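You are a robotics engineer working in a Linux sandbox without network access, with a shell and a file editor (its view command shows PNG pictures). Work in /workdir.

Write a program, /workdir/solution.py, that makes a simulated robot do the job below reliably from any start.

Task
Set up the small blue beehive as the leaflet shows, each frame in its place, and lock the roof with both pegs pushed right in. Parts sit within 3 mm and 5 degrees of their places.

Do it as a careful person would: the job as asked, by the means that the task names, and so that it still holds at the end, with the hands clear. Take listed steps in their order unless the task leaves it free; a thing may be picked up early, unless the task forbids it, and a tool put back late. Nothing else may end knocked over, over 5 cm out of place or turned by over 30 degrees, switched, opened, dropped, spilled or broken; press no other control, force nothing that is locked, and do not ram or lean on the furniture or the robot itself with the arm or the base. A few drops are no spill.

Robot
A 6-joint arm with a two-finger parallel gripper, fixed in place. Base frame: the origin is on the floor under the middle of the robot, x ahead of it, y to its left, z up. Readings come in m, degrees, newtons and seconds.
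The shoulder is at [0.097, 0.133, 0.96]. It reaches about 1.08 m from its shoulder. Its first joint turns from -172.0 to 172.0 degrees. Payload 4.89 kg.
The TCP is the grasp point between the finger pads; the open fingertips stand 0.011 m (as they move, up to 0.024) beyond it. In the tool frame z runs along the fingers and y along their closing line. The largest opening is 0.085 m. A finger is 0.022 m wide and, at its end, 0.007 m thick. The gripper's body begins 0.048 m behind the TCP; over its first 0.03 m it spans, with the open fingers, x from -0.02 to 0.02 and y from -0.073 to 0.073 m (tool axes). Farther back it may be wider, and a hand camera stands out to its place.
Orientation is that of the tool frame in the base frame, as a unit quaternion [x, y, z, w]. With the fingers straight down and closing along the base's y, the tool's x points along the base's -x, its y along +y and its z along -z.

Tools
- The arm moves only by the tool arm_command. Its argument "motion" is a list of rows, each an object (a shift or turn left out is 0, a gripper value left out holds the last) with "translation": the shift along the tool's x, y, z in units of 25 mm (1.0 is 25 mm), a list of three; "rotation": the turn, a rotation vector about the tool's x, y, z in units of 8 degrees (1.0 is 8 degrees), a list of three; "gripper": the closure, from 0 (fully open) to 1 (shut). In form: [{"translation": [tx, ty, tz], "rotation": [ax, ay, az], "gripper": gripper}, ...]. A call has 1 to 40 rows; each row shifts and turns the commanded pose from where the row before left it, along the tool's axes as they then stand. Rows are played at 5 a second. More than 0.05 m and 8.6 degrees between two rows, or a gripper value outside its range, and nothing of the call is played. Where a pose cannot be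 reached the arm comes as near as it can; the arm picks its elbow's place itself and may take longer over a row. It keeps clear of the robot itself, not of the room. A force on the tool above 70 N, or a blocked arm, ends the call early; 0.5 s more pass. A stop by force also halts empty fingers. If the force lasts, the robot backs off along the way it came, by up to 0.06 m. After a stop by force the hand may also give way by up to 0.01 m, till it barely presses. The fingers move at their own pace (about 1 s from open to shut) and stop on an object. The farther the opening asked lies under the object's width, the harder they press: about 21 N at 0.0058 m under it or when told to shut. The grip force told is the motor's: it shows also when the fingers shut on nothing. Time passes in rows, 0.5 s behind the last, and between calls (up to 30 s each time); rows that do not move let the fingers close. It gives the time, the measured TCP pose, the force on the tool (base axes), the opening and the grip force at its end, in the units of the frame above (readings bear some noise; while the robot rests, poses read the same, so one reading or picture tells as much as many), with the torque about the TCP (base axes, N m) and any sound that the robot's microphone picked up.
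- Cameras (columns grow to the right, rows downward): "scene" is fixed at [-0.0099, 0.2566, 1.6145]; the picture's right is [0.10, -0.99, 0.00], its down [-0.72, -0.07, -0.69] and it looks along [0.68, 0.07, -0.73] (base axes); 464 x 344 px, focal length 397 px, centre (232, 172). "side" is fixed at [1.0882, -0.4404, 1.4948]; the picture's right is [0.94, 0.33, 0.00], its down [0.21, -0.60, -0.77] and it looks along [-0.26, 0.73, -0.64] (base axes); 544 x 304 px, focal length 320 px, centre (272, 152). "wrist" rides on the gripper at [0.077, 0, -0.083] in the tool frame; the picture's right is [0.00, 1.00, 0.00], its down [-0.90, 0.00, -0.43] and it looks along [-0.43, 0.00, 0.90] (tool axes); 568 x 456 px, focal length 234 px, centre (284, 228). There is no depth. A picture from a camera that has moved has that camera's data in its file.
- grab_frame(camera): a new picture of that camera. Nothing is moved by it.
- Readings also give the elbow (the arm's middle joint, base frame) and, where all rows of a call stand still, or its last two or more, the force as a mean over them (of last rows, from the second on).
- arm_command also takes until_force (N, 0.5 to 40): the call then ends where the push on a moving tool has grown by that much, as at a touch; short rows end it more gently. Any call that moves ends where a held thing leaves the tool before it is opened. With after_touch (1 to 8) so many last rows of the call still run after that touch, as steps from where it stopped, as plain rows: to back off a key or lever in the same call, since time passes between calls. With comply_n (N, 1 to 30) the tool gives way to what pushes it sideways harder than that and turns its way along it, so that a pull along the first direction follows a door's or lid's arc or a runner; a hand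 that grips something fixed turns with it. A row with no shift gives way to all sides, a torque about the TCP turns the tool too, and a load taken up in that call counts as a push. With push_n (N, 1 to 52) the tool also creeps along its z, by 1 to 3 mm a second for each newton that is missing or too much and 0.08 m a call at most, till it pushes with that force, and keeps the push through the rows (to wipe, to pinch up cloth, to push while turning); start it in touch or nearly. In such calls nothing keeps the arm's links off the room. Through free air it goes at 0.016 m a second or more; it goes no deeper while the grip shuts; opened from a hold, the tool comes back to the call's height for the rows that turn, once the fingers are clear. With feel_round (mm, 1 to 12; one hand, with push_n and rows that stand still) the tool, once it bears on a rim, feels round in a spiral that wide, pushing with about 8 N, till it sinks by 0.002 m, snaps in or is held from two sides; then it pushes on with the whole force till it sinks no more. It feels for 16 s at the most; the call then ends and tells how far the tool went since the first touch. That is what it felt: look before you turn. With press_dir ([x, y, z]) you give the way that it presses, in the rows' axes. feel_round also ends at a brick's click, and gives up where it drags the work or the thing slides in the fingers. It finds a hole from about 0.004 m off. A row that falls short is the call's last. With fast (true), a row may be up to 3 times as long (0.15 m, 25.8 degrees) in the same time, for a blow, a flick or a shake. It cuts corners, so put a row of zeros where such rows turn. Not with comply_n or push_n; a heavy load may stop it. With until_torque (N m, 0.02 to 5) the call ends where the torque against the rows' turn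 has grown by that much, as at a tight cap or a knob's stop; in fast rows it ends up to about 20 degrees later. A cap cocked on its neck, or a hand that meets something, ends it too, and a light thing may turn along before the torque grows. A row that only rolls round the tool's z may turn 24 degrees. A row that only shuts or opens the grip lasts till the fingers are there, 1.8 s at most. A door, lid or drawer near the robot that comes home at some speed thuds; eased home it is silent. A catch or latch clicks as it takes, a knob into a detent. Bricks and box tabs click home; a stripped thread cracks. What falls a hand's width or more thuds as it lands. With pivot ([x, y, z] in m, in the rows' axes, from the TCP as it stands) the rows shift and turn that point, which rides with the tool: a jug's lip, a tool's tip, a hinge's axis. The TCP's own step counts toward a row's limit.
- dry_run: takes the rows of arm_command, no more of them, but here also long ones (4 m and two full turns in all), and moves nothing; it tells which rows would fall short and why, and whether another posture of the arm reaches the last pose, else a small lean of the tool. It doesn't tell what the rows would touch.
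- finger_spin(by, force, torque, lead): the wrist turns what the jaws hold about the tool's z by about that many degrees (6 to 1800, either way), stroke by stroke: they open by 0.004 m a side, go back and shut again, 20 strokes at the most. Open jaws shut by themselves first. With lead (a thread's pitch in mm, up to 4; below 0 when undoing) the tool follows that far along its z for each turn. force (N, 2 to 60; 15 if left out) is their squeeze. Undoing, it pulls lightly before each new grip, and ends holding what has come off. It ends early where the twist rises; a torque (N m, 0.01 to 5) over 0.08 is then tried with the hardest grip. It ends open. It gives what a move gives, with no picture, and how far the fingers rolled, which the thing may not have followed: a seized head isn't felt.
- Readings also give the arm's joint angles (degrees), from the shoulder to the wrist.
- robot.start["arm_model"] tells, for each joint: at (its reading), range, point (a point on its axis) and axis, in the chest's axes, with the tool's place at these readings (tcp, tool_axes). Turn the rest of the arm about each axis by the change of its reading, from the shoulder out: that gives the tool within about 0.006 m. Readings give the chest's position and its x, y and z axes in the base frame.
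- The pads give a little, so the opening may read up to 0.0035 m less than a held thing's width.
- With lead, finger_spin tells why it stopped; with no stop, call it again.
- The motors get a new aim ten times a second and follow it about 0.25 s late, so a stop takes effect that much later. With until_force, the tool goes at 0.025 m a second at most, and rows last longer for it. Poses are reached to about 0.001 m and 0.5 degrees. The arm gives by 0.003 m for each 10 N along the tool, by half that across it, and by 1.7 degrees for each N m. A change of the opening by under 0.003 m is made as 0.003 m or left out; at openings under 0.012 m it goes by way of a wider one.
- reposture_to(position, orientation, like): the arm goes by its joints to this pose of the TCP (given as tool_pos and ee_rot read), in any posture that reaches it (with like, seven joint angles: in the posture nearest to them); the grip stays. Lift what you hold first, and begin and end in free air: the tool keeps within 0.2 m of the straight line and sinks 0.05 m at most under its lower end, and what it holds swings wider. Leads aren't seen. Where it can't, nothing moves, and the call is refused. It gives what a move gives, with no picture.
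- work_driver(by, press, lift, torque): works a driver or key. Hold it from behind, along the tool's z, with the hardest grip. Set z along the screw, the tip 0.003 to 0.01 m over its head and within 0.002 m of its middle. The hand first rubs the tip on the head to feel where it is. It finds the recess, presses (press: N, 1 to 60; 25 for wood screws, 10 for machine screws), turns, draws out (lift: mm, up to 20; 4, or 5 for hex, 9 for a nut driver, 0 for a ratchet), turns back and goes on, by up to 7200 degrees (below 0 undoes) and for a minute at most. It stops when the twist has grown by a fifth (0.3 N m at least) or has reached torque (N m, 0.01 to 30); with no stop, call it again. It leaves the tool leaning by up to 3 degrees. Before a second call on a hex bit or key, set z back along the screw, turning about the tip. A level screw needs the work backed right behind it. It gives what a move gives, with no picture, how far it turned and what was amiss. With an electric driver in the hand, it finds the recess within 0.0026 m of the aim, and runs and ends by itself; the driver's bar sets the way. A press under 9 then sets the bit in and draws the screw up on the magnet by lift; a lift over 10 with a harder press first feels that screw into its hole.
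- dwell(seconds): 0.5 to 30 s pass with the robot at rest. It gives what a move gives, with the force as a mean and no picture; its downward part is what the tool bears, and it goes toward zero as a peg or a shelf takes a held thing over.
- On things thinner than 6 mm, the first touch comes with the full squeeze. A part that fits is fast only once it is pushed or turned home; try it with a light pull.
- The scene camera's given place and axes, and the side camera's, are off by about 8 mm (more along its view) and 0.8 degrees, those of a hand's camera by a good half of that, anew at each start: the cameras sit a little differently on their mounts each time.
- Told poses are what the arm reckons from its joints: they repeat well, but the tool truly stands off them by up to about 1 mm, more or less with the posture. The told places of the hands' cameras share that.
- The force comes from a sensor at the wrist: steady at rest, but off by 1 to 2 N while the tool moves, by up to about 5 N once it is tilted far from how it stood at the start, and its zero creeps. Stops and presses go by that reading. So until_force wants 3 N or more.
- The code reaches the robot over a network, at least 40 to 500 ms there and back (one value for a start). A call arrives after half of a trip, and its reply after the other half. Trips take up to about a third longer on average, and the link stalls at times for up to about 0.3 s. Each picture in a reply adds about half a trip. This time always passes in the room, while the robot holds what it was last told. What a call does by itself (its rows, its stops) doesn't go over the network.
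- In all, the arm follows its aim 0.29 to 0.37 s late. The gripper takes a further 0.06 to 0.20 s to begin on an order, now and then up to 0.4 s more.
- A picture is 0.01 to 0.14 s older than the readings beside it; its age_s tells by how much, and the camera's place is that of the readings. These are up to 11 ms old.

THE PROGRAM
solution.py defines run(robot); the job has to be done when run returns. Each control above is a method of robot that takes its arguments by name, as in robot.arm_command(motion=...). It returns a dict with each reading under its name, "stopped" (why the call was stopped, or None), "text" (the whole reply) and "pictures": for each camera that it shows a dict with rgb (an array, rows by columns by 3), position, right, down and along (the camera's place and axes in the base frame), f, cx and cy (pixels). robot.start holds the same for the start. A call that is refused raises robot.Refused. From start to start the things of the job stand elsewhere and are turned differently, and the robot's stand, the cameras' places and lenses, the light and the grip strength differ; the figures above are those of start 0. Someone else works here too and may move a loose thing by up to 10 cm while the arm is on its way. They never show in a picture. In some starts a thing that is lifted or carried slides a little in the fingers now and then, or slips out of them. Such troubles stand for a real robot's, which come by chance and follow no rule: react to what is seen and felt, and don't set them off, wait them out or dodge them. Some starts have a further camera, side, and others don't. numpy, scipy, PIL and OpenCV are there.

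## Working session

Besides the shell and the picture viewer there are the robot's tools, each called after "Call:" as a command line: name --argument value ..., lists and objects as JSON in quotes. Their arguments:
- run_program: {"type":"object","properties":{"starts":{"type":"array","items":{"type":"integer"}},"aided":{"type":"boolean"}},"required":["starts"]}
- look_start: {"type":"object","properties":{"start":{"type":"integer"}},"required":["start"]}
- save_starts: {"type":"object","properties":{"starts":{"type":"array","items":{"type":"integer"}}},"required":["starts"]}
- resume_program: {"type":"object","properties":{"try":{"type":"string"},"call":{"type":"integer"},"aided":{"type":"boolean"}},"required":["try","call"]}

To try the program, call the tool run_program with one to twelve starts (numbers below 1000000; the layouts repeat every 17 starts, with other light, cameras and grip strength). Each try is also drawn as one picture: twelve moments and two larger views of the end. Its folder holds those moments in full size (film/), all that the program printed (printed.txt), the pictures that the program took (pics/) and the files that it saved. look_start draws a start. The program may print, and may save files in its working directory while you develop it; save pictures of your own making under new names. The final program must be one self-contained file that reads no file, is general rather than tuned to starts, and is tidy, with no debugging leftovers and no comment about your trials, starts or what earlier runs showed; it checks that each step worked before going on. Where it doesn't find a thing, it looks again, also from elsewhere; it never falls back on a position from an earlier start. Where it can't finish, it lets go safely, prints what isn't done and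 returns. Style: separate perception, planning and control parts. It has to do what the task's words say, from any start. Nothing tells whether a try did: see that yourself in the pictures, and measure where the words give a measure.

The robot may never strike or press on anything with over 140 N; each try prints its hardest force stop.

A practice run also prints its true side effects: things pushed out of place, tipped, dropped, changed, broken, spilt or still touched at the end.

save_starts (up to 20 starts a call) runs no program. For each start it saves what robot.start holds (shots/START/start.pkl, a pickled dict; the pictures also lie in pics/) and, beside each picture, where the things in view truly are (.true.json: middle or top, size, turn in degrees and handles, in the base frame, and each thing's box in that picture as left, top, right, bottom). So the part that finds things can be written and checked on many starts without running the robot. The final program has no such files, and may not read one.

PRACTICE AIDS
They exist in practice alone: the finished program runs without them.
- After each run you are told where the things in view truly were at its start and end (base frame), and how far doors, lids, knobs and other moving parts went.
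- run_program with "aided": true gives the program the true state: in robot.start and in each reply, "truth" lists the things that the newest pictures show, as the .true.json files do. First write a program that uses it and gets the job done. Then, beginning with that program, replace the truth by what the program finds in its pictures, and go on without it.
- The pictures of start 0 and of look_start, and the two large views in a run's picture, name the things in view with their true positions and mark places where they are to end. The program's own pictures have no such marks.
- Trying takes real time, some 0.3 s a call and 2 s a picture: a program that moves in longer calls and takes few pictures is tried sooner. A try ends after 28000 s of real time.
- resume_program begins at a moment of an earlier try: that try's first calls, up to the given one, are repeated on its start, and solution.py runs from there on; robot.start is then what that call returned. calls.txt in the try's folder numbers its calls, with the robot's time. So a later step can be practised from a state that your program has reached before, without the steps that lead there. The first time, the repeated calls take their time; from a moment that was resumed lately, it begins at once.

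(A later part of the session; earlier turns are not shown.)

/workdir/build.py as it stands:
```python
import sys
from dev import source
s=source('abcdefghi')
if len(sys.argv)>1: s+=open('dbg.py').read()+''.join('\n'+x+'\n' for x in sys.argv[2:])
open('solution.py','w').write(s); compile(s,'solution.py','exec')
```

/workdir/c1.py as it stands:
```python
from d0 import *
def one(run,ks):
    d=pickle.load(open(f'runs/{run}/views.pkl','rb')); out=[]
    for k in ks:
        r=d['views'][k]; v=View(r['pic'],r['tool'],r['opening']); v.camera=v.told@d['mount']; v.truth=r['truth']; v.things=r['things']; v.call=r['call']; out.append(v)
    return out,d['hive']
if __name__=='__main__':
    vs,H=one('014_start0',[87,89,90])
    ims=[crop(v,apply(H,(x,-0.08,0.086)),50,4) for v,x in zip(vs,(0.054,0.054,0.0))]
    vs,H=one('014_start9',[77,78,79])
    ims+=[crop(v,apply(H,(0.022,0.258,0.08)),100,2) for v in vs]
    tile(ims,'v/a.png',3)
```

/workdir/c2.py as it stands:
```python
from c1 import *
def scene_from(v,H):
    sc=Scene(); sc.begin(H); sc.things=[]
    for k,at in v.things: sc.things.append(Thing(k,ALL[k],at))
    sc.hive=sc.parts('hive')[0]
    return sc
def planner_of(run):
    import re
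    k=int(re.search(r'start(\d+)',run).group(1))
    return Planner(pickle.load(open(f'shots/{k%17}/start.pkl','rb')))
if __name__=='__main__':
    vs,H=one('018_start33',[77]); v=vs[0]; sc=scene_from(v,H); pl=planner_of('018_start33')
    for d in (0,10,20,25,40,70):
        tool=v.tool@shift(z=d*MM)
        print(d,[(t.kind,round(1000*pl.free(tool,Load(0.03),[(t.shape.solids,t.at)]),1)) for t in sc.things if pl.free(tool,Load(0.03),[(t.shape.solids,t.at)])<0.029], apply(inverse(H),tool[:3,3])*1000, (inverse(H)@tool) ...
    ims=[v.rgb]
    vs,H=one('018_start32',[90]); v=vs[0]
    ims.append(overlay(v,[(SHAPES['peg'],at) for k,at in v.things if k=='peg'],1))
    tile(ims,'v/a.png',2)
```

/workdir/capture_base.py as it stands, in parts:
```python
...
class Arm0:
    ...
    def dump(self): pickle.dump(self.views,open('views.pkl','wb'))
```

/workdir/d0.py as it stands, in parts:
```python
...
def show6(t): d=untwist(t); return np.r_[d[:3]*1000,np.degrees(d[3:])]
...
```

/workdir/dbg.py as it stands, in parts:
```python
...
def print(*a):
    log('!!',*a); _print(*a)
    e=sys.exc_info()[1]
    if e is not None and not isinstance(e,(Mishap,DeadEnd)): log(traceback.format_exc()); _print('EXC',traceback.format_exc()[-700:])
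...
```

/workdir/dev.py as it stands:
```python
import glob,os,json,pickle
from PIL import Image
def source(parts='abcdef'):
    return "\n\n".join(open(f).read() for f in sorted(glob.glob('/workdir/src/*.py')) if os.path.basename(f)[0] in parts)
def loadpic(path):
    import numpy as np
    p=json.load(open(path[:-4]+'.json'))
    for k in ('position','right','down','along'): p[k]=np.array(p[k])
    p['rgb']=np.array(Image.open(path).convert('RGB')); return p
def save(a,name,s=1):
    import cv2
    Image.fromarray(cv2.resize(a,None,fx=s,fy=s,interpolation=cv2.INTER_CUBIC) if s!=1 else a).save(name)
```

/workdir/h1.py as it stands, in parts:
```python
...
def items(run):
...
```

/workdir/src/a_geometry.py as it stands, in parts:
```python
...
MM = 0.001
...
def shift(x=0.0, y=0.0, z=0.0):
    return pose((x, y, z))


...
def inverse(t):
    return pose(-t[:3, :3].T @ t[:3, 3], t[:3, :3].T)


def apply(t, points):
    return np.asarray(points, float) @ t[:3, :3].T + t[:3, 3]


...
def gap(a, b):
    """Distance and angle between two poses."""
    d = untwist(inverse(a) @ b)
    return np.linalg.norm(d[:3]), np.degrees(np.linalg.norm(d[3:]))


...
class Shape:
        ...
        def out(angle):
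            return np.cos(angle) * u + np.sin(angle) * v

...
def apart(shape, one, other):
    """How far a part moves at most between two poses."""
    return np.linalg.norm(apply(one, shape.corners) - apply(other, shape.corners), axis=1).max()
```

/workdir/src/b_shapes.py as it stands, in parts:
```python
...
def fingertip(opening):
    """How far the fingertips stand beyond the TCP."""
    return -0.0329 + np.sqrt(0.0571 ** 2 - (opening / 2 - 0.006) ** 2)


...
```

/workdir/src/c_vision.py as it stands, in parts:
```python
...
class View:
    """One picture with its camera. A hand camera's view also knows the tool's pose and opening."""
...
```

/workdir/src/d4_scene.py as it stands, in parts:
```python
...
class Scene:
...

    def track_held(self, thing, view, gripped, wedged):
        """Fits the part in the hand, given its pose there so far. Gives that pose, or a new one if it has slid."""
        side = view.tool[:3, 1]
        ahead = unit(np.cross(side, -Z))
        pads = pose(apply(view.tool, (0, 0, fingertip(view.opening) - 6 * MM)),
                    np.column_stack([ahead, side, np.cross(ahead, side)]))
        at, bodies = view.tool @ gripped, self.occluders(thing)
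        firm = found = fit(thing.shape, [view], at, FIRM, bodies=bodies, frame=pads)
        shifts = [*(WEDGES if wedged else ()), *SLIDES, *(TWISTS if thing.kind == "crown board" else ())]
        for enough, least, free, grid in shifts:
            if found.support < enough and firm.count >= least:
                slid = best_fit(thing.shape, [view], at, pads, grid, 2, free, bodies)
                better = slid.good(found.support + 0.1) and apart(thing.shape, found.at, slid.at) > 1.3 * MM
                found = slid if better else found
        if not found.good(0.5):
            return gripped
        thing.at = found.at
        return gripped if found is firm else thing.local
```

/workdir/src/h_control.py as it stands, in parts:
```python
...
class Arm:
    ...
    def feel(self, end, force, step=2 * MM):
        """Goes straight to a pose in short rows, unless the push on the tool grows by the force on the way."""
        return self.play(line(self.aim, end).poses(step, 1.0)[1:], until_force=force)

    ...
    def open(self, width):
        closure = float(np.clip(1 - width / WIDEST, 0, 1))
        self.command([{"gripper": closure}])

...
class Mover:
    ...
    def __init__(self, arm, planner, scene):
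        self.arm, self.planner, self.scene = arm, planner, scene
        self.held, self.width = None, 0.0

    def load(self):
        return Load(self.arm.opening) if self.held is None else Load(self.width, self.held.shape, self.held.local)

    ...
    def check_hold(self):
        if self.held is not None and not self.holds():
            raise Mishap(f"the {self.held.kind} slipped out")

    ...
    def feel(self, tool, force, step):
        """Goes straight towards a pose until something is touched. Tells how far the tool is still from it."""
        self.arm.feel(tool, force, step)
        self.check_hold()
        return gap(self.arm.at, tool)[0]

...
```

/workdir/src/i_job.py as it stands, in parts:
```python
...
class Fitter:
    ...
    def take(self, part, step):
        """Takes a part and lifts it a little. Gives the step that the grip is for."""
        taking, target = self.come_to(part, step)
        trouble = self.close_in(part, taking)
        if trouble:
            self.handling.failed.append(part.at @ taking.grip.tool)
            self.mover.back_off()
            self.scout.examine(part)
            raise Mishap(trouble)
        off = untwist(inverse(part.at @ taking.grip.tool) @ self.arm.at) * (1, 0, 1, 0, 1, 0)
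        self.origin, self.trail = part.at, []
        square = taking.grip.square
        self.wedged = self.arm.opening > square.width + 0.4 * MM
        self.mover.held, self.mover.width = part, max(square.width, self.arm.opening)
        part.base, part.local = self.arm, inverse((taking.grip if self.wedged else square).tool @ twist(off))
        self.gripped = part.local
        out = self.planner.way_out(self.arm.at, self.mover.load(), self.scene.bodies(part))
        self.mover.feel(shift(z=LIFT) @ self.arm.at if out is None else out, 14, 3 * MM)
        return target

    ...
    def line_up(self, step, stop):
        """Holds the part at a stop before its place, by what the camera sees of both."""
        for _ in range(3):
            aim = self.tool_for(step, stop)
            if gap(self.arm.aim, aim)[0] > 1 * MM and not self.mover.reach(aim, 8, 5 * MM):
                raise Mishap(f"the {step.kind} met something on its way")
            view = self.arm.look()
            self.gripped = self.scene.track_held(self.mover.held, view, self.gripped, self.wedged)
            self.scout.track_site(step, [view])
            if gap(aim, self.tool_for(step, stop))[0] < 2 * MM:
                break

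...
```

View /workdir/v/a.png

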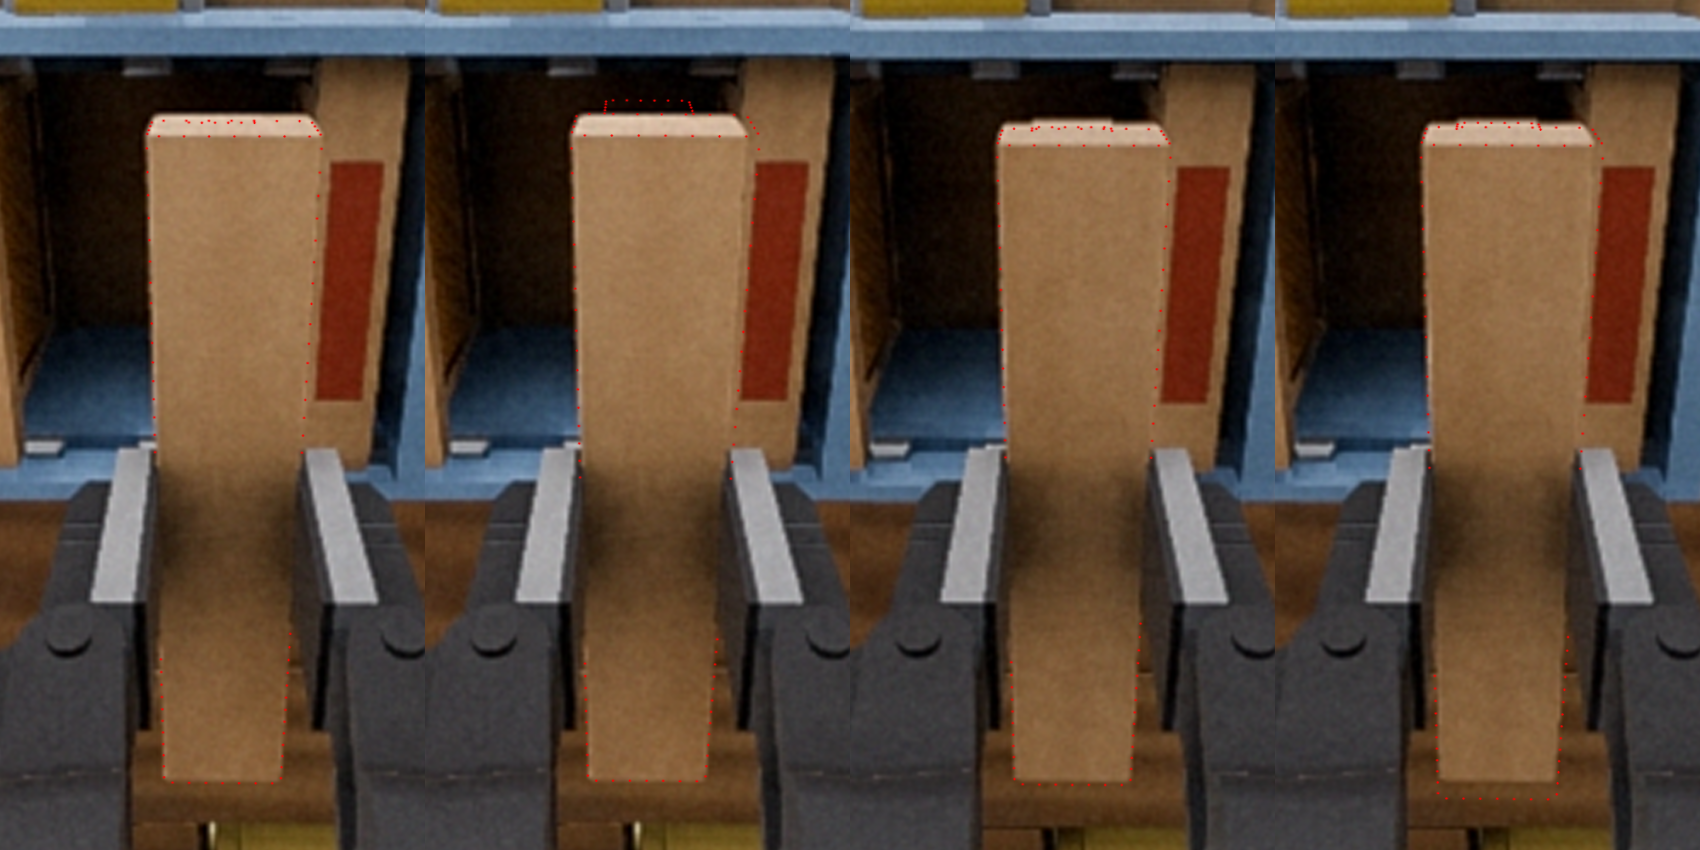

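```bash
cd /workdir && cat > q9.py <<'E'
from c2 import *
import re
KN={'honey frame':'red-marked honey frame','wax frame':'pale wax frame','feeder':'frame feeder','gate':'entrance gate','crown board':'crown board','queen cage':'queen cage','cork':'cork bung','roof':'hive roof','peg':'roof peg'}
data=[]
for f in sorted(glob.glob('runs/0[12]*/log.txt')):
    run=f.split('/')[1]
    if run<'017': continue
    d=pickle.load(open(f'runs/{run}/views.pkl','rb'))
    if not d['views'] or not d['views'][0]['truth']: continue
    seq=None; touched=False
    for l in open(f):
        if ' shut ' in l: seq=None; touched=False
        if 'feel False' in l: touched=True
        m=re.match(r'\s+track_held (.+) v(\d+) ',l)
        if not m: continue
        kind,i=m.group(1),int(m.group(2)); r=d['views'][i]
        j=min((j for j,(k,at) in enumerate(r['things']) if k==kind),key=lambda j:np.linalg.norm(r['things'][j][1][:3,3]-r['tool'][:3,3]))
        os_=[o for o in r['truth'] if o['name']==KN[kind]]
        o=min(os_,key=lambda o:np.linalg.norm(np.array(o['centre'])-r['things'][j][1][:3,3])) if os_ else None
        if seq is None: seq=dict(run=run,kind=kind,H=d['hive'],mount=d['mount'],items=[]); data.append(seq)
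        seq['items'].append(dict(i=i,r=dict(r,truth=None),j=j,o=o,touched=touched)); touched=False
print(collections.Counter(s['run'][:3] for s in data),sum(len(s['items']) for s in data))
pickle.dump(data,open('held.pkl','wb'))
E
python q9.py; ls -la held.pkl; sed -n '/^class Fit/,$p' src/c_vision.py
```

```text
Counter({'018': 152, '021': 121, '020': 81, '017': 25}) 928
-rw-r--r-- 1 agent agent 723081445 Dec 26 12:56 held.pkl
class Fit:
    """A fitted pose. Support is the share of the edge points in view that found their edge."""

    def __init__(self, at, support, count, spread):
        self.at, self.support, self.count, self.spread = at, support, count, spread
        self.evidence = (support - 0.5) * count

    def good(self, support=0.5, count=20):
        return bool(self.support >= support and self.count >= count)


def fit(shape, views, at, free=STANDING, reaches=(4, 3, 2, 1.5, 1.5), bodies=(), frame=None, mount=None):
    """Moves the shape until its edges lie on those in the views.

    `free` tells how far it may move in the axes of `frame` (if not given, a level frame at its middle).
    If `mount` is given, a correction of the hand camera's told place, that is fitted too, and both are returned.
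    """
    frame = pose(apply(at, shape.middle)) if frame is None else frame
    in_frame, moved = inverse(frame) @ at, np.eye(4)
    size = 6 if mount is None else 12 + 6 * len(views)
    spreads = free if mount is None else np.concatenate([free, MOUNT_FREEDOM] + [POSTURE_FREEDOM] * len(views))
    postures = np.zeros((len(views), 6))
    result = Fit(at, 0.0, 0, free)
    for reach in reaches:
        rows, misses, weights = [], [], []
        for k, view in enumerate(views):
            if mount is not None:
                view.camera = view.told @ mount @ twist(postures[k])
            index, pixels, normals = edge_points(view, shape, at, bodies)
            if len(index) < 3:
                continue
            edges = shape.edges[index]
            miss, clear = nearest_edges(view, pixels, normals, edges, reach)
            points = apply(at, shape.points[index])
            terms = motion_terms(view, points, normals)
            row = np.zeros((len(index), size))
            row[:, :6] = twist_terms(frame @ moved, points, terms)
            if mount is not None:
                row[:, 6:12] = row[:, 12 + 6 * k:18 + 6 * k] = -twist_terms(view.camera, points, terms)
            rows.append(row)
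            misses.append(miss)
            weights.append(np.column_stack([clear, np.where(crowded(pixels, normals, edges), 0.2, 1.0)
                                            / np.sqrt(np.bincount(edges)[edges])]))
        if not rows:
            break
        rows, misses, (clear, share) = np.vstack(rows), np.concatenate(misses), np.vstack(weights).T
        state = untwist(moved)
        if mount is not None:
            state = np.concatenate([state, untwist(mount), postures.ravel()])
        step, left = np.zeros(size), misses
        for scale in np.geomspace(reach, max(0.3 * reach, 0.45), 4):
            weight = clear * share / (1 + (left / scale) ** 2) ** 2 / 0.4 ** 2
            normal = rows.T @ (rows * weight[:, None]) + np.diag(spreads ** -2.0)
            step = np.linalg.solve(normal, rows.T @ (weight * misses) - state / spreads ** 2)
            left = misses - rows @ step
        moved = moved @ twist(step[:6])
        at = frame @ moved @ in_frame
        if mount is not None:
            mount = mount @ twist(step[6:12])
            postures += step[12:].reshape(-1, 6)
        result = Fit(at, float(np.mean((clear > 0.4) & (np.abs(left) < 1.0))), len(left),
                     np.sqrt(np.diag(np.linalg.inv(normal))[:6]))
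    if mount is None:
        return result
    for view in views:
        view.camera = view.told @ mount
    return result, mount


def check(shape, views, at, bodies=()):
    """How well the views bear out a pose as it is."""
    return fit(shape, views, at, freedom(0.3, 0.1), (2,), bodies)


def edge_scores(shape, views, at, offsets, slack, bodies=(), most=160):
    """How well the shape's edges, as seen at one pose, match the views when moved to each of many poses near it."""
    total, count = np.zeros(len(offsets)), 0
    for view in views:
        index, _, normals = edge_points(view, shape, at, bodies)
        if len(index) < 8:
            continue
        keep = np.linspace(0, len(index) - 1, min(most, len(index))).astype(int)
        layer = layer_of(normals[keep])
        moved = inverse(view.camera) @ at @ offsets
        local = np.einsum("kij,nj->kni", moved[:, :3, :3], shape.points[index[keep]]) + moved[:, None, :3, 3]
        pixels = np.rint(view.centre + view.focal * local[..., :2] / np.maximum(local[..., 2:], 1e-3)).astype(int)
        values = view.edge_map(slack)[layer, np.clip(pixels[..., 1], 0, view.height - 1),
                                      np.clip(pixels[..., 0], 0, view.width - 1)]
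        total += values.mean(1) * len(index) / 255
        count += len(index)
    return total / max(count, 1)


def offset_grid(xs=(0,), ys=(0,), zs=(0,), turns=(0,), axis=Z):
    """All poses made of these shifts (mm) and turns (degrees) about one axis."""
    shifts = MM * np.array(list(itertools.product(xs, ys, zs)), float)
    grid = np.repeat(np.array([turn(axis, angle) for angle in turns]), len(shifts), 0)
    grid[:, :3, 3] = np.tile(shifts, (len(turns), 1))
    return grid


def span(limit, step):
    return step * np.arange(-int(limit / step), int(limit / step) + 1)


def best_fit(shape, views, at, frame, grid, slack, free, bodies=(), tries=3):
    """Tries the shape at each move of a grid, given in a frame's axes, then fits the best matches and keeps the best."""
    in_frame = inverse(frame) @ at
    offsets = inverse(in_frame) @ grid @ in_frame
    scores = edge_scores(shape, views, at, offsets, slack, bodies)
    pixel = min(np.linalg.norm(view.eye - apply(at, shape.middle)) / view.focal for view in views)
    marks = shape.points[::max(1, len(shape.points) // 12)]
    places = np.einsum("kij,nj->kni", offsets[:, :3, :3], marks) + offsets[:, None, :3, 3]
    fits = []
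    while len(fits) < tries and scores.max() >= 0:
        best = scores.argmax()
        fits.append(fit(shape, views, at @ offsets[best], free, (slack + 2.5, 3, 2, 1.5, 1.5), bodies,
                        frame @ grid[best]))
        scores[np.linalg.norm(places - places[best], axis=2).max(1) < (2 * slack + 2) * pixel] = -1
    return max(fits, key=lambda found: found.support)


def settle(shape, views, at, shift_mm, turn_degrees, free=STANDING, bodies=(), tries=3):
    """Searches round the rough pose of a part that rests on something level, and fits it there."""
    frame = pose(apply(at, shape.middle))
    pixel = min(np.linalg.norm(view.eye - frame[:3, 3]) / view.focal for view in views) / MM
    step = max(1.5 * pixel, shift_mm / 10)
    radius = np.linalg.norm((apply(at, shape.points) - frame[:3, 3])[:, :2], axis=1).max() / MM
    turn_step = min(8.0, max(np.degrees(1.5 * step / radius), turn_degrees / 10))
    grid = offset_grid(span(shift_mm, step), span(shift_mm, step), turns=span(turn_degrees, turn_step))
    return best_fit(shape, views, at, frame, grid, int(np.clip(round(0.5 * step / pixel), 1, 4)), free, bodies, tries)
```

```bash
cd /workdir && cat > q10.py <<'E'
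from c2 import *
import sys
data=pickle.load(open('held.pkl','rb'))
ZC={'honey frame':-42.5,'wax frame':-42.5,'feeder':-42.5,'gate':26,'crown board':14.5,'queen cage':27,'cork':11.5,'roof':59}
def centre(kind): return MM*np.array((0,-1.5,0) if kind=='peg' else (0,0,ZC[kind]))
def evaluate(kinds=None,verbose=True):
    errs=collections.defaultdict(list)
    for s in data:
        kind=s['kind']
        if kinds and kind not in kinds: continue
        gripped=None; out=[]
        for it in s['items']:
            r=it['r']; v=View(r['pic'],r['tool'],r['opening']); v.camera=v.told@s['mount']; v.things=r['things']
            sc=scene_from(v,s['H']); th=sc.things[it['j']]
            class A: at=v.tool
            if gripped is None: gripped=inverse(v.tool)@th.at; local=gripped; first=gripped
            th.base,th.local=A,local
            g2=sc.track_held(th,v,gripped,False); local=th.local; sl=g2 is not gripped; gripped=g2
            if it['o'] is None: continue
            tc=apply(inverse(v.tool),it['o']['centre'])*1000
            e=apply(local,centre(kind))*1000-tc; e0=apply(first,centre(kind))*1000-tc
            errs[kind].append((np.linalg.norm(e),np.linalg.norm(e0)))
            out.append((it['i'],it['touched'],sl,e,e0))
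        if verbose and any(np.linalg.norm(o[3])>verbose for o in out):
            print(s['run'],kind,' '.join(f"v{i}{'T' if t else ''}{'S' if sl else ''}{e.round().astype(int)}/{e0.round().astype(int)}".replace(' ',',').replace('[,','[').replace(',,',',') for i,t,sl,e,e0 in out if np.linalg.norm(e)>verbose)[:200])
    for k,e in errs.items():
        e=np.array(e); print(k,len(e),'est: med %.2f >2: %d >3: %d'%(np.median(e[:,0]),(e[:,0]>2).sum(),(e[:,0]>3).sum()),'| first: med %.2f >2: %d >3: %d'%(np.median(e[:,1]),(e[:,1]>2).sum(),(e[:,1]>3).sum()))
if __name__=='__main__': evaluate(None,2.8)
E
time python q10.py
```

```text
017_start26 wax frame v43S[-1,-1,3]/[1,-1,0] v44[-1,-1,3]/[1,0,0]
017_start26 feeder v51S[0,-1,5]/[0,0,1] v52[1,-1,5]/[1,-1,1]
017_start27 feeder v58T[3,0,-1]/[3,0,-1] v60T[3,0,-1]/[3,0,-1] v61T[2,1,-1]/[2,1,-1] v62T[2,1,-1]/[2,1,-1] v63T[3,0,-1]/[3,0,-1] v64T[2,1,-1]/[2,1,-1] v65T[2,1,-2]/[2,1,-1]
017_start27 feeder v71[3,1,-1]/[3,1,-1] v72T[3,1,-1]/[2,1,-1] v75T[3,1,-1]/[2,1,-1] v76T[2,1,-1]/[2,1,-1]
018_start20 peg v131T[-1,0,3]/[-1,0,3]
018_start30 peg v83S[8,0,9]/[2,0,1] v84S[-2,0,3]/[1,0,1] v85[-1,-1,3]/[2,-1,1] v86[-2,-1,2]/[1,-1,0]
018_start30 peg v194S[6,0,2]/[-2,0,-4] v195[6,0,3]/[-2,0,-3] v196S[6,0,3]/[-3,0,-5]
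018_start32 wax frame v33S[-1,0,-4]/[0,0,-1] v34[0,0,-3]/[1,0,0] v35[-1,0,-3]/[0,0,0]
018_start35 wax frame v38T[3,0,0]/[2,-1,1] v39T[4,0,-1]/[2,0,0]
018_start38 honey frame v32T[4,0,1]/[3,0,1] v33T[3,0,1]/[3,0,0]
020_start55 wax frame v38TS[2,0,-2]/[0,0,1]
021_start51 feeder v48T[2,0,-2]/[2,0,-2]
021_start52 peg v128S[-1,0,4]/[1,0,1] v129[0,0,5]/[2,0,2]
021_start53 queen cage v116TS[-4,0,0]/[-2,0,0] v117TS[0,0,-4]/[-1,-1,0] v118S[-4,1,3]/[-1,-1,0] v119S[-3,1,4]/[-1,-1,0] v120T[-4,1,4]/[-2,-1,0] v121TS[-3,1,2]/[-1,-1,0] v122S[5,1,-4]/[-1,-1,-1] v123[5,1,-3]/[-1,0,0]
021_start54 peg v133S[7,0,8]/[1,0,0] v135[-2,-1,2]/[1,-1,1]
021_start55 wax frame v54S[2,0,7]/[25,0,4] v55[3,-1,6]/[26,-1,4]
021_start55 wax frame v62S[0,1,-4]/[1,0,1] v63[0,0,-4]/[1,0,1] v64[0,0,-3]/[1,0,1]
021_start55 wax frame v76[-1,0,-3]/[-1,0,-6] v82TS[2,0,-3]/[1,0,-6] v83T[3,0,-2]/[1,0,-5] v84T[2,0,-3]/[1,1,-6] v85T[2,0,-2]/[1,0,-5]
021_start57 wax frame v45S[3,1,-4]/[0,1,0] v46S[3,0,-2]/[0,0,1]
021_start57 wax frame v52S[3,0,-4]/[-1,1,0] v53S[3,0,-3]/[0,0,0]
021_start57 wax frame v68S[1,1,-4]/[0,1,0]
021_start57 cork v107S[-1,0,3]/[-1,0,1] v108[0,1,3]/[-1,1,1]
021_start62 queen cage v203[3,-1,-3]/[3,-1,-3] v204[3,-1,-3]/[3,-1,-2] v205[3,0,-3]/[3,0,-3]
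gate 83 est: med 1.01 >2: 6 >3: 0 | first: med 1.17 >2: 13 >3: 10
honey frame 179 est: med 0.97 >2: 11 >3: 2 | first: med 1.17 >2: 41 >3: 28
wax frame 204 est: med 1.44 >2: 57 >3: 22 | first: med 1.06 >2: 24 >3: 17
feeder 103 est: med 1.50 >2: 34 >3: 6 | first: med 1.92 >2: 51 >3: 18
crown board 75 est: med 1.30 >2: 5 >3: 0 | first: med 1.53 >2: 14 >3: 0
cork 67 est: med 0.95 >2: 4 >3: 1 | first: med 1.01 >2: 4 >3: 1
queen cage 87 est: med 1.17 >2: 15 >3: 11 | first: med 1.17 >2: 12 >3: 9
roof 24 est: med 0.85 >2: 0 >3: 0 | first: med 1.02 >2: 3 >3: 2
peg 106 est: med 1.30 >2: 25 >3: 11 | first: med 1.30 >2: 24 >3: 10
real	0m58.865s
user	0m58.819s
sys	0m2.051s
```

```bash
cd /workdir && cat > q11.py <<'E'
from q10 import *
F=[]
_f=fit
import d0
def spy(*a,**k):
    r=_f(*a,**k); F.append(r); return r
d0.fit=spy
_b=best_fit; B=[]
def spyb(*a,**k):
    r=_b(*a,**k); B.append(r); return r
d0.best_fit=spyb
good=[];bad=[]
for s in data:
    kind=s['kind']; gripped=None
    for it in s['items']:
        r=it['r']; v=View(r['pic'],r['tool'],r['opening']); v.camera=v.told@s['mount']; v.things=r['things']
        sc=scene_from(v,s['H']); th=sc.things[it['j']]
        class A: at=v.tool
        if gripped is None: gripped=inverse(v.tool)@th.at; local=gripped
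        th.base,th.local=A,local; F.clear(); B.clear()
        g0=gripped
        g2=sc.track_held(th,v,gripped,False); local=th.local; sl=g2 is not gripped; gripped=g2
        if it['o'] is None or not sl: continue
        tc=apply(inverse(v.tool),it['o']['centre'])*1000
        e=np.linalg.norm(apply(local,centre(kind))*1000-tc); e0=np.linalg.norm(apply(g0,centre(kind))*1000-tc)
        pads=shift(z=fingertip(v.opening)-6*MM); d=show6(inverse(pads)@local@inverse(g0)@pads)
        (good if e<e0 else bad).append(f"{kind[:5]}{'T' if it['touched'] else ' '} {F[0].support:.2f}>{max(b.support for b in B):.2f} x{d[0]:.0f} z{d[2]:.0f} r{d[4]:.0f} e{e0:.0f}>{e:.0f}")
print('GOOD',len(good)); print(' | '.join(sorted(good))); print('BAD',len(bad)); print(' | '.join(sorted(bad)))
E
python q11.py
```

```text
GOOD 77
cork  0.27>0.96 x0 z3 r1 e3>1 | crown  0.39>0.86 x-1 z0 r6 e1>1 | crown  0.72>0.83 x0 z-0 r-0 e1>1 | crown  0.78>0.88 x0 z1 r-0 e1>1 | crown  0.79>0.90 x0 z0 r-1 e2>2 | crownT 0.38>0.90 x-1 z-1 r-1 e2>1 | crownT 0.43>0.83 x-0 z-1 r-1 e1>1 | crownT 0.43>0.93 x-0 z-0 r-1 e1>1 | crownT 0.45>0.95 x1 z-1 r-1 e2>2 | crownT 0.46>0.91 x-0 z0 r-0 e1>1 | crownT 0.55>0.80 x-0 z-0 r-3 e2>2 | crownT 0.59>0.89 x-0 z0 r-2 e2>2 | crownT 0.61>0.93 x-0 z0 r-3 e1>1 | crownT 0.68>0.89 x-0 z-0 r-0 e2>2 | feede  0.33>0.89 x0 z6 r1 e7>1 | feede  0.57>0.90 x0 z4 r1 e5>2 | feede  0.64>0.87 x-0 z2 r1 e2>1 | feede  0.70>0.96 x1 z-2 r2 e2>2 | feede  0.71>0.89 x-0 z1 r1 e2>2 | feede  0.71>1.00 x0 z-2 r1 e2>1 | feede  0.72>0.96 x0 z3 r0 e3>1 | feede  0.77>0.97 x1 z-2 r2 e2>1 | feede  0.78>0.90 x-0 z2 r-1 e2>1 | feede  0.80>0.98 x1 z-4 r-0 e5>2 | gate  0.44>0.98 x2 z5 r0 e5>1 | gate  0.50>0.97 x2 z4 r1 e3>2 | gate  0.50>0.98 x2 z6 r2 e6>0 | gate  0.64>0.90 x0 z-1 r2 e2>1 | gate  0.74>0.95 x-0 z-1 r2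 e2>2 | honey  0.49>0.94 x-0 z3 r1 e3>2 | honey  0.49>0.94 x0 z4 r1 e3>2 | honey  0.50>0.99 x0 z5 r1 e5>1 | honey  0.52>0.99 x0 z4 r1 e5>1 | honey  0.55>0.98 x1 z4 r1 e4>2 | honey  0.57>1.00 x1 z4 r1 e4>1 | honey  0.58>0.94 x0 z3 r0 e4>1 | honey  0.75>0.96 x0 z2 r1 e3>1 | honey  0.76>0.99 x0 z3 r1 e4>2 | honey  0.79>0.96 x0 z2 r1 e3>2 | honey  0.79>1.00 x0 z4 r1 e4>1 | honeyT 0.77>1.00 x-0 z3 r2 e3>1 | honeyT 0.89>1.00 x-0 z2 r0 e2>1 | peg  0.30>0.72 x0 z1 r11 e4>2 | peg  0.30>1.00 x-0 z0 r-12 e4>2 | peg  0.40>0.97 x-0 z-0 r-6 e3>1 | peg  0.58>0.93 x-3 z-3 r-23 e12>4 | peg  0.58>0.94 x-1 z-1 r3 e2>1 | peg  0.58>1.00 x-3 z-3 r-22 e12>3 | peg  0.61>0.88 x0 z-1 r-2 e1>1 | peg  0.80>0.92 x-0 z1 r1 e1>0 | queen  0.15>0.78 x-1 z9 r2 e6>3 | queen  0.43>0.99 x1 z3 r2 e2>1 | queen  0.49>0.76 x-0 z-0 r4 e5>5 | queen  0.50>0.90 x0 z3 r-1 e3>2 | queen  0.57>0.81 x-0 z-1 r6 e2>1 | queen  0.72>0.95 x0 z-1 r-3 e1>1 | queenT 0.68>0.84 x1 z-1 r-3 e5>4 | queenT 0.72>1.00 x-4 z6 r-0 e6>2 | roof  0.15>0.87 x2 z10 r-1 e11>1 | roof  0.77>0.90 x1 z0 r0 e1>0 | wax f  0.16>0.75 x-4 z7 r-28 e26>7 | wax f  0.57>0.75 x0 z-1 r1 e1>1 | wax f  0.61>0.88 x0 z2 r-1 e5>3 | wax f  0.64>0.80 x0 z-1 r1 e1>1 | wax f  0.69>0.86 x-0 z1 r-1 e5>3 | wax f  0.70>0.83 x-0 z1 r-1 e6>4 | wax f  0.70>0.90 x-0 z4 r0 e4>1 | wax f  0.75>0.85 x0 z-1 r1 e1>1 | wax f  0.78>1.00 x0 z4 r1 e5>1 | wax f  0.80>0.91 x0 z2 r2 e3>1 | wax f  0.80>0.92 x-0 z-2 r2 e2>1 | wax f  0.84>0.95 x-0 z-3 r3 e4>1 | wax f  0.87>0.98 x0 z-1 r1 e1>0 | wax fT 0.73>0.92 x0 z2 r2 e3>2 | wax fT 0.74>0.87 x0 z2 r2 e4>3 | wax fT 0.75>0.92 x-0 z1 r-1 e4>2 | wax fT 0.83>0.95 x0 z-0 r-2 e3>2
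BAD 68
cork  0.57>0.75 x0 z2 r0 e1>3 | cork  0.73>0.96 x0 z-1 r2 e1>2 | crown  0.19>0.87 x-1 z-0 r-2 e0>1 | crown  0.74>0.94 x-0 z1 r0 e1>1 | crownT 0.47>0.80 x0 z0 r-3 e2>3 | crownT 0.50>0.85 x-0 z-0 r0 e2>2 | crownT 0.59>0.84 x-0 z-0 r-0 e1>1 | crownT 0.65>0.82 x0 z-0 r2 e1>1 | feede  0.54>0.71 x-1 z4 r1 e1>5 | feede  0.65>0.91 x1 z-0 r1 e1>1 | feede  0.77>0.95 x0 z-0 r1 e1>1 | feede  0.78>0.90 x-0 z3 r-1 e1>2 | feede  0.78>0.96 x1 z-1 r1 e1>1 | honey  0.79>0.94 x-1 z-1 r3 e1>2 | honey  0.84>0.97 x0 z-1 r1 e1>1 | peg  0.41>1.00 x1 z1 r-0 e5>6 | peg  0.63>0.88 x2 z4 r23 e2>12 | peg  0.65>0.85 x1 z1 r-3 e2>2 | peg  0.66>0.85 x-1 z0 r-14 e2>4 | peg  0.67>0.89 x0 z1 r-3 e3>3 | peg  0.69>0.88 x2 z4 r22 e1>10 | peg  0.69>1.00 x0 z1 r19 e1>6 | queen  0.53>0.77 x-4 z7 r-1 e4>5 | queen  0.63>1.00 x4 z-7 r9 e4>6 | queen  0.69>0.80 x-0 z1 r0 e1>2 | queen  0.73>0.96 x0 z1 r-3 e1>1 | queen  0.76>0.90 x-0 z1 r-1 e1>1 | queen  0.80>0.91 x1 z-1 r0 e1>2 | queenT 0.32>0.67 x2 z-4 r2 e3>4 | queenT 0.62>0.77 x-0 z1 r-3 e2>4 | queenT 0.62>0.83 x0 z-0 r2 e1>1 | queenT 0.76>0.88 x-1 z2 r-3 e1>2 | wax f  0.53>0.82 x0 z-1 r1 e1>2 | wax f  0.53>0.93 x-0 z1 r-0 e1>1 | wax f  0.58>0.87 x0 z2 r-2 e1>3 | wax f  0.59>0.79 x0 z-1 r1 e1>1 | wax f  0.60>0.91 x0 z-1 r1 e1>1 | wax f  0.60>0.95 x-0 z0 r-0 e2>2 | wax f  0.62>0.76 x0 z-1 r1 e1>1 | wax f  0.62>0.89 x1 z-2 r1 e1>2 | wax f  0.64>0.75 x0 z-1 r1 e1>1 | wax f  0.66>0.77 x1 z-4 r3 e1>5 | wax f  0.66>0.78 x0 z-1 r1 e1>2 | wax f  0.67>0.82 x2 z-4 r3 e1>5 | wax f  0.68>0.82 x1 z-4 r1 e1>5 | wax f  0.69>0.91 x0 z-0 r-2 e1>2 | wax f  0.70>0.82 x1 z-1 r1 e0>2 | wax f  0.72>0.89 x0 z-2 r2 e1>2 | wax f  0.73>0.94 x-1 z-1 r2 e2>2 | wax f  0.74>0.88 x-0 z-3 r-1 e1>4 | wax f  0.74>0.88 x0 z1 r-1 e0>2 | wax f  0.74>0.92 x1 z-1 r1 e1>2 | wax f  0.75>0.86 x-0 z-1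 r1 e1>1 | wax f  0.75>0.88 x0 z-4 r-1 e1>4 | wax f  0.76>0.92 x-0 z-0 r2 e0>1 | wax f  0.78>0.89 x0 z-1 r1 e1>2 | wax f  0.78>0.93 x0 z-1 r1 e2>2 | wax f  0.78>0.95 x0 z-1 r1 e1>2 | wax f  0.79>0.90 x0 z-1 r1 e1>2 | wax f  0.80>0.90 x1 z-2 r2 e1>3 | wax f  0.80>0.91 x0 z-1 r1 e1>2 | wax f  0.85>0.96 x0 z-1 r1 e1>2 | wax f  0.85>0.97 x1 z-1 r1 e0>2 | wax f  0.85>0.98 x0 z-1 r1 e1>1 | wax f  0.86>0.98 x-0 z-1 r1 e0>1 | wax f  0.87>0.97 x0 z-1 r1 e0>2 | wax fT 0.78>0.88 x0 z-1 r0 e2>3 | wax fT 0.85>0.97 x0 z-1 r-0 e2>3
```

```bash
cd /workdir && python - <<'E'
p='src/d4_scene.py'; s=open(p).read()
s=s.replace('''    def track_held(self, thing, view, gripped, wedged):
        """Fits the part in the hand, given its pose there so far. Gives that pose, or a new one if it has slid."""
''','''    def track_held(self, thing, view, gripped, wedged, bumped):
        """Fits the part in the hand, given its pose there so far. Gives that pose, or a new one if it has slid.

        Left to itself, a part only sinks between the pads: any other shift has to show very clearly.
        """
''')
s=s.replace('''                better = slid.good(found.support + 0.1) and apart(thing.shape, found.at, slid.at) > 1.3 * MM
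                found = slid if better else found
''','''                sunk = apply(at - slid.at, thing.shape.middle)[2] > 1 * MM and gap(at, slid.at)[1] < 3
                needed = max(found.support + 0.1, 0 if sunk or wedged or bumped else firm.support + 0.33)
                found = slid if slid.good(needed) and apart(thing.shape, found.at, slid.at) > 1.3 * MM else found
''')
open(p,'w').write(s)
p='src/h_control.py'; s=open(p).read()
s=s.replace("        self.held, self.width = None, 0.0\n","        self.held, self.width, self.bumped = None, 0.0, False\n")
s=s.replace('''        self.arm.feel(tool, force, step)
        self.check_hold()
''','''        self.bumped |= not self.arm.feel(tool, force, step)
        self.check_hold()
''')
open(p,'w').write(s)
p='src/i_job.py'; s=open(p).read()
s=s.replace("self.mover.held, self.mover.width = part, max(square.width, self.arm.opening)","self.mover.held, self.mover.width, self.mover.bumped = part, max(square.width, self.arm.opening), False")
s=s.replace("view, self.gripped, self.wedged)","view, self.gripped, self.wedged, self.mover.bumped)")
open(p,'w').write(s)
for p in('q10.py','q11.py'):
    s=open(p).read(); s=s.replace("gripped,False)","gripped,False,bumped)").replace("            th.base,th.local=A,local","            bumped=any(x['touched'] for x in s['items'][:s['items'].index(it)+1] ) if False else any(x['touched'] for x in s['items'] if x['i']<=it['i']); th.base,th.local=A,local").replace("        th.base,th.local=A,local; F.clear()","        bumped=any(x['touched'] for x in s['items'] if x['i']<=it['i']); th.base,th.local=A,local; F.clear()"); open(p,'w').write(s)
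E
grep -n -A3 "^def apply" src/a_geometry.py; python q10.py
```

```text
62:def apply(t, points):
63-    return np.asarray(points, float) @ t[:3, :3].T + t[:3, 3]
64-
65-
017_start26 wax frame v43S[-1,-1,3]/[1,-1,0] v44[-1,-1,3]/[1,0,0] v45[-1,-1,3]/[0,0,1] v46[-1,-1,3]/[1,0,0]
017_start26 feeder v51S[0,-1,5]/[0,0,1] v52[1,-1,5]/[1,-1,1] v53[0,-1,5]/[1,-1,1] v54[0,-1,5]/[0,0,1]
017_start27 feeder v58T[3,0,-1]/[3,0,-1] v60T[3,0,-1]/[3,0,-1] v61T[2,1,-1]/[2,1,-1] v62T[2,1,-1]/[2,1,-1] v63T[3,0,-1]/[3,0,-1] v64T[2,1,-1]/[2,1,-1] v65T[2,1,-2]/[2,1,-1]
017_start27 feeder v71[3,1,-1]/[3,1,-1] v72T[3,1,-1]/[2,1,-1] v75T[3,1,-1]/[2,1,-1] v76T[2,1,-1]/[2,1,-1]
018_start20 peg v131T[-1,0,3]/[-1,0,3]
018_start30 peg v196S[5,0,2]/[-3,0,-5]
018_start32 wax frame v36TS[2,0,-2]/[1,0,-1]
018_start35 wax frame v45T[3,0,0]/[2,0,0]
018_start38 honey frame v32T[4,0,1]/[3,0,1] v33T[3,0,1]/[3,0,0]
021_start51 feeder v48T[2,0,-2]/[2,0,-2]
021_start52 queen cage v92[-1,0,3]/[-1,0,-6]
021_start53 queen cage v118S[3,-1,-2]/[-1,-1,0] v119[4,0,-2]/[-1,-1,0] v120TS[4,-1,-4]/[-2,-1,0] v121T[4,-1,-4]/[-1,-1,0] v122[5,-1,-4]/[-1,-1,-1] v123[5,0,-4]/[-1,0,0]
021_start55 wax frame v54S[2,0,7]/[25,0,4] v55[3,-1,6]/[26,-1,4]
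021_start55 wax frame v76[-1,0,-3]/[-1,0,-6] v82TS[2,0,-3]/[1,0,-6] v83T[3,0,-2]/[1,0,-5] v84T[2,0,-3]/[1,1,-6] v85T[2,0,-2]/[1,0,-5]
021_start57 cork v107S[-1,0,3]/[-1,0,1] v108[0,1,3]/[-1,1,1]
021_start62 queen cage v203[3,-1,-3]/[3,-1,-3] v204[3,-1,-3]/[3,-1,-2] v205[3,0,-3]/[3,0,-3]
gate 83 est: med 1.01 >2: 6 >3: 0 | first: med 1.17 >2: 13 >3: 10
honey frame 179 est: med 0.98 >2: 9 >3: 2 | first: med 1.17 >2: 41 >3: 28
wax frame 204 est: med 1.08 >2: 35 >3: 10 | first: med 1.06 >2: 24 >3: 17
feeder 103 est: med 1.57 >2: 37 >3: 8 | first: med 1.92 >2: 51 >3: 18
crown board 75 est: med 1.31 >2: 6 >3: 0 | first: med 1.53 >2: 14 >3: 0
cork 67 est: med 0.95 >2: 4 >3: 1 | first: med 1.01 >2: 4 >3: 1
queen cage 87 est: med 1.16 >2: 13 >3: 10 | first: med 1.17 >2: 12 >3: 9
roof 24 est: med 0.88 >2: 0 >3: 0 | first: med 1.02 >2: 3 >3: 2
peg 106 est: med 1.23 >2: 14 >3: 2 | first: med 1.30 >2: 24 >3: 10
```

```bash
cd /workdir && cat > q12.py <<'E'
from q10 import *
E=collections.defaultdict(list)
for s in data:
    it=s['items'][0]; r=it['r']
    if it['o'] is None: continue
    at=r['things'][it['j']][1]
    e=(apply(inverse(r['tool'])@at,centre(s['kind']))-apply(inverse(r['tool']),it['o']['centre']))*1000
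    if np.linalg.norm(e)<3.5: E[s['kind']].append(e)
for k,e in E.items(): print(k,len(e),np.mean(e,0),np.std(e,0))
E
python q12.py; grep -n "feeder" runs/021_start55/log.txt | cut -c1-170 | sed -n 1,50p | grep -v FAILED
```

```text
gate 33 [ 0.19 -0.18  0.79] [0.51 0.5  0.57]
honey frame 63 [ 0.09 -0.05  0.11] [0.51 0.59 1.03]
wax frame 74 [0.2  0.01 0.39] [0.54 0.55 0.68]
feeder 29 [ 0.23  0.07 -0.02] [0.76 0.45 1.1 ]
crown board 29 [0.59 0.86 0.43] [0.56 0.63 0.61]
cork 31 [ 0.27 -0.06  0.26] [0.49 0.5  0.87]
queen cage 31 [ 0.37 -0.16 -0.01] [0.84 0.56 0.8 ]
roof 22 [ 0.34 -0.1   0.43] [0.6  0.42 0.57]
peg 50 [0.21 0.07 0.87] [0.66 0.41 0.8 ]
1:   found [('roof', '[247.3 57.1 -0.3 0.0 -0.1 97.4]'), ('crown board', '[-269.2 -145.1 -0.4 -0.1 0.1 0.0]'), ('feeder', '[-274.8 29.2 97.6 0.0 -0.0 0.4]'), ('honey fram
266:== feeder in slot 5 #313 t=614
267:   plan feeder in slot 5 z1.0 cost 3.0 w22 open36 at [-274.8 29.2 97.6 0.0 -0.0 0.4]
268:   track feeder v[100] True d=[-0.1 0.1 -0.1 -0.0 -0.0 -0.0] 0.97/98
270:   track feeder v[101] True d=[0.2 -0.7 0.1 -0.0 0.0 -0.3] 0.89/100
272:   track feeder v[102] True d=[0.0 -0.0 0.1 -0.0 0.0 0.0] 0.89/100
277:DROP feeder row 7 of 29 w 0.0
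278:!! feeder in slot 5: the feeder slipped out
279:   recover held=feeder holds=False part [-270.   28.  188.]
280:   stray feeder v[103, 104, 105, 106, 107] near [-270.   28.] [-270.   31.   55.] tilt 0
281:   refit feeder v[103, 104, 105, 106, 107, 108, 109, 110] True d=[0.2 0.3 -0.4 -0.0 -0.0 -0.1] 0.84/996 0.84/996 0.69/989 0.69/989 0.85/996 0.84/996
282:== feeder in slot 5 #343 t=686
283:   plan feeder in slot 5 z1.0 cost 3.0 w22 open36 at [-270.2 30.6 96.9 -0.0 0.0 178.0]
284:   track feeder v[111] True d=[0.1 0.4 0.0 -0.0 0.0 0.2] 0.99/98
286:   track feeder v[112] True d=[-0.1 -0.7 -0.1 -0.0 -0.0 -0.1] 0.95/98
288:   track feeder v[113] True d=[0.3 0.1 -0.0 -0.0 0.0 -0.0] 1.00/98
291:   track_held feeder v114 SLID [-0.2 -0.4 -6.3 -1.2 0.1 -0.1] d=[-0.2 -0.4 -6.3 -1.2 0.1 -0.1] 0.33/89 0.89/92 0.87/92 0.83/93
293:   track_held feeder v115 SLID [-0.1 0.4 -1.5 1.2 0.0 -0.1] d=[-0.1 0.4 -1.5 1.2 0.0 -0.1] 0.78/92 0.78/92 0.77/92 0.69/83 0.78/92 0.90/79 0.78/92
295:   track_held feeder v116 SLID [0.3 -0.6 2.4 -1.5 -0.1 0.1] d=[0.3 -0.6 2.4 -1.5 -0.1 0.1] 0.71/79 1.00/79 1.00/79 0.64/90
297:   track_held feeder v117 firm d=[0.0 -0.0 0.1 -0.0 0.0 0.0] 0.98/84
302:   track_held feeder v118 firm d=[-0.0 0.0 0.0 0.0 -0.0 0.0] 0.95/84
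307:   track_held feeder v119 firm d=[0.0 -0.0 -0.0 -0.0 -0.0 0.0] 0.98/84
312:   track_held feeder v120 firm d=[-0.0 0.0 0.0 0.0 0.0 -0.0] 0.95/84
317:   track_held feeder v121 firm d=[0.0 -0.0 -0.0 -0.0 -0.0 -0.0] 0.94/86
322:   track_held feeder v122 firm d=[-0.0 0.0 0.0 0.0 -0.0 0.0] 1.00/80
327:   track_held feeder v123 firm d=[0.0 -0.0 -0.0 0.0 -0.0 -0.0] 1.00/81
332:   track_held feeder v124 firm d=[-0.0 0.0 0.0 0.0 0.0 0.0] 0.99/81
337:   track_held feeder v125 firm d=[-0.0 -0.0 0.0 0.0 0.0 -0.0] 0.95/83
342:   track_held feeder v126 firm d=[0.0 0.0 -0.0 0.0 -0.0 0.0] 0.98/84
347:!! feeder in slot 5: the feeder does not go in
348:   recover held=feeder holds=True part [72.  3. 93.]
353:!! while putting it back: the feeder slipped out
354:   stray feeder v[127, 128, 129, 130, 131] near [-83.  34.] [-41.  31. 156.] tilt 5
355:   refit feeder v[127, 128, 129, 130, 131, 132, 133, 134] False d=[0.0 0.0 0.0 0.0 0.0 0.0] 0.66/1322 0.66/1322 0.53/1312 0.53/1312 0.66/1322 0.66/1322
356:   stray feeder v[135, 136, 137, 138, 139] near [ 0. 90.] [-41.  31. 156.] tilt 4
357:   refit feeder v[135, 136, 137, 138, 139, 140, 141, 142] True d=[-0.1 0.0 0.1 0.0 0.0 -0.0] 0.73/1160 0.74/1171 0.57/1252 0.57/1252 0.74/1171 0.74/1171
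358:== feeder in slot 5 #439 t=897
360:   plan feeder in slot 5 z1.0 cost 3.0 w22 open36 at [-40.9 28.1 198.0 1.0 5.9 -155.8]
361:   track feeder v[146] True d=[-0.3 -0.3 0.0 -0.0 0.0 0.0] 0.96/102
363:   track feeder v[147] True d=[0.2 -0.1 -0.2 -0.0 -0.0 -0.0] 0.96/102
```

```bash
cd /workdir && rm held.pkl && python build.py d && df -h . | tail -1
```

```text
/dev/vda        252G   14G   68G  17% /
```

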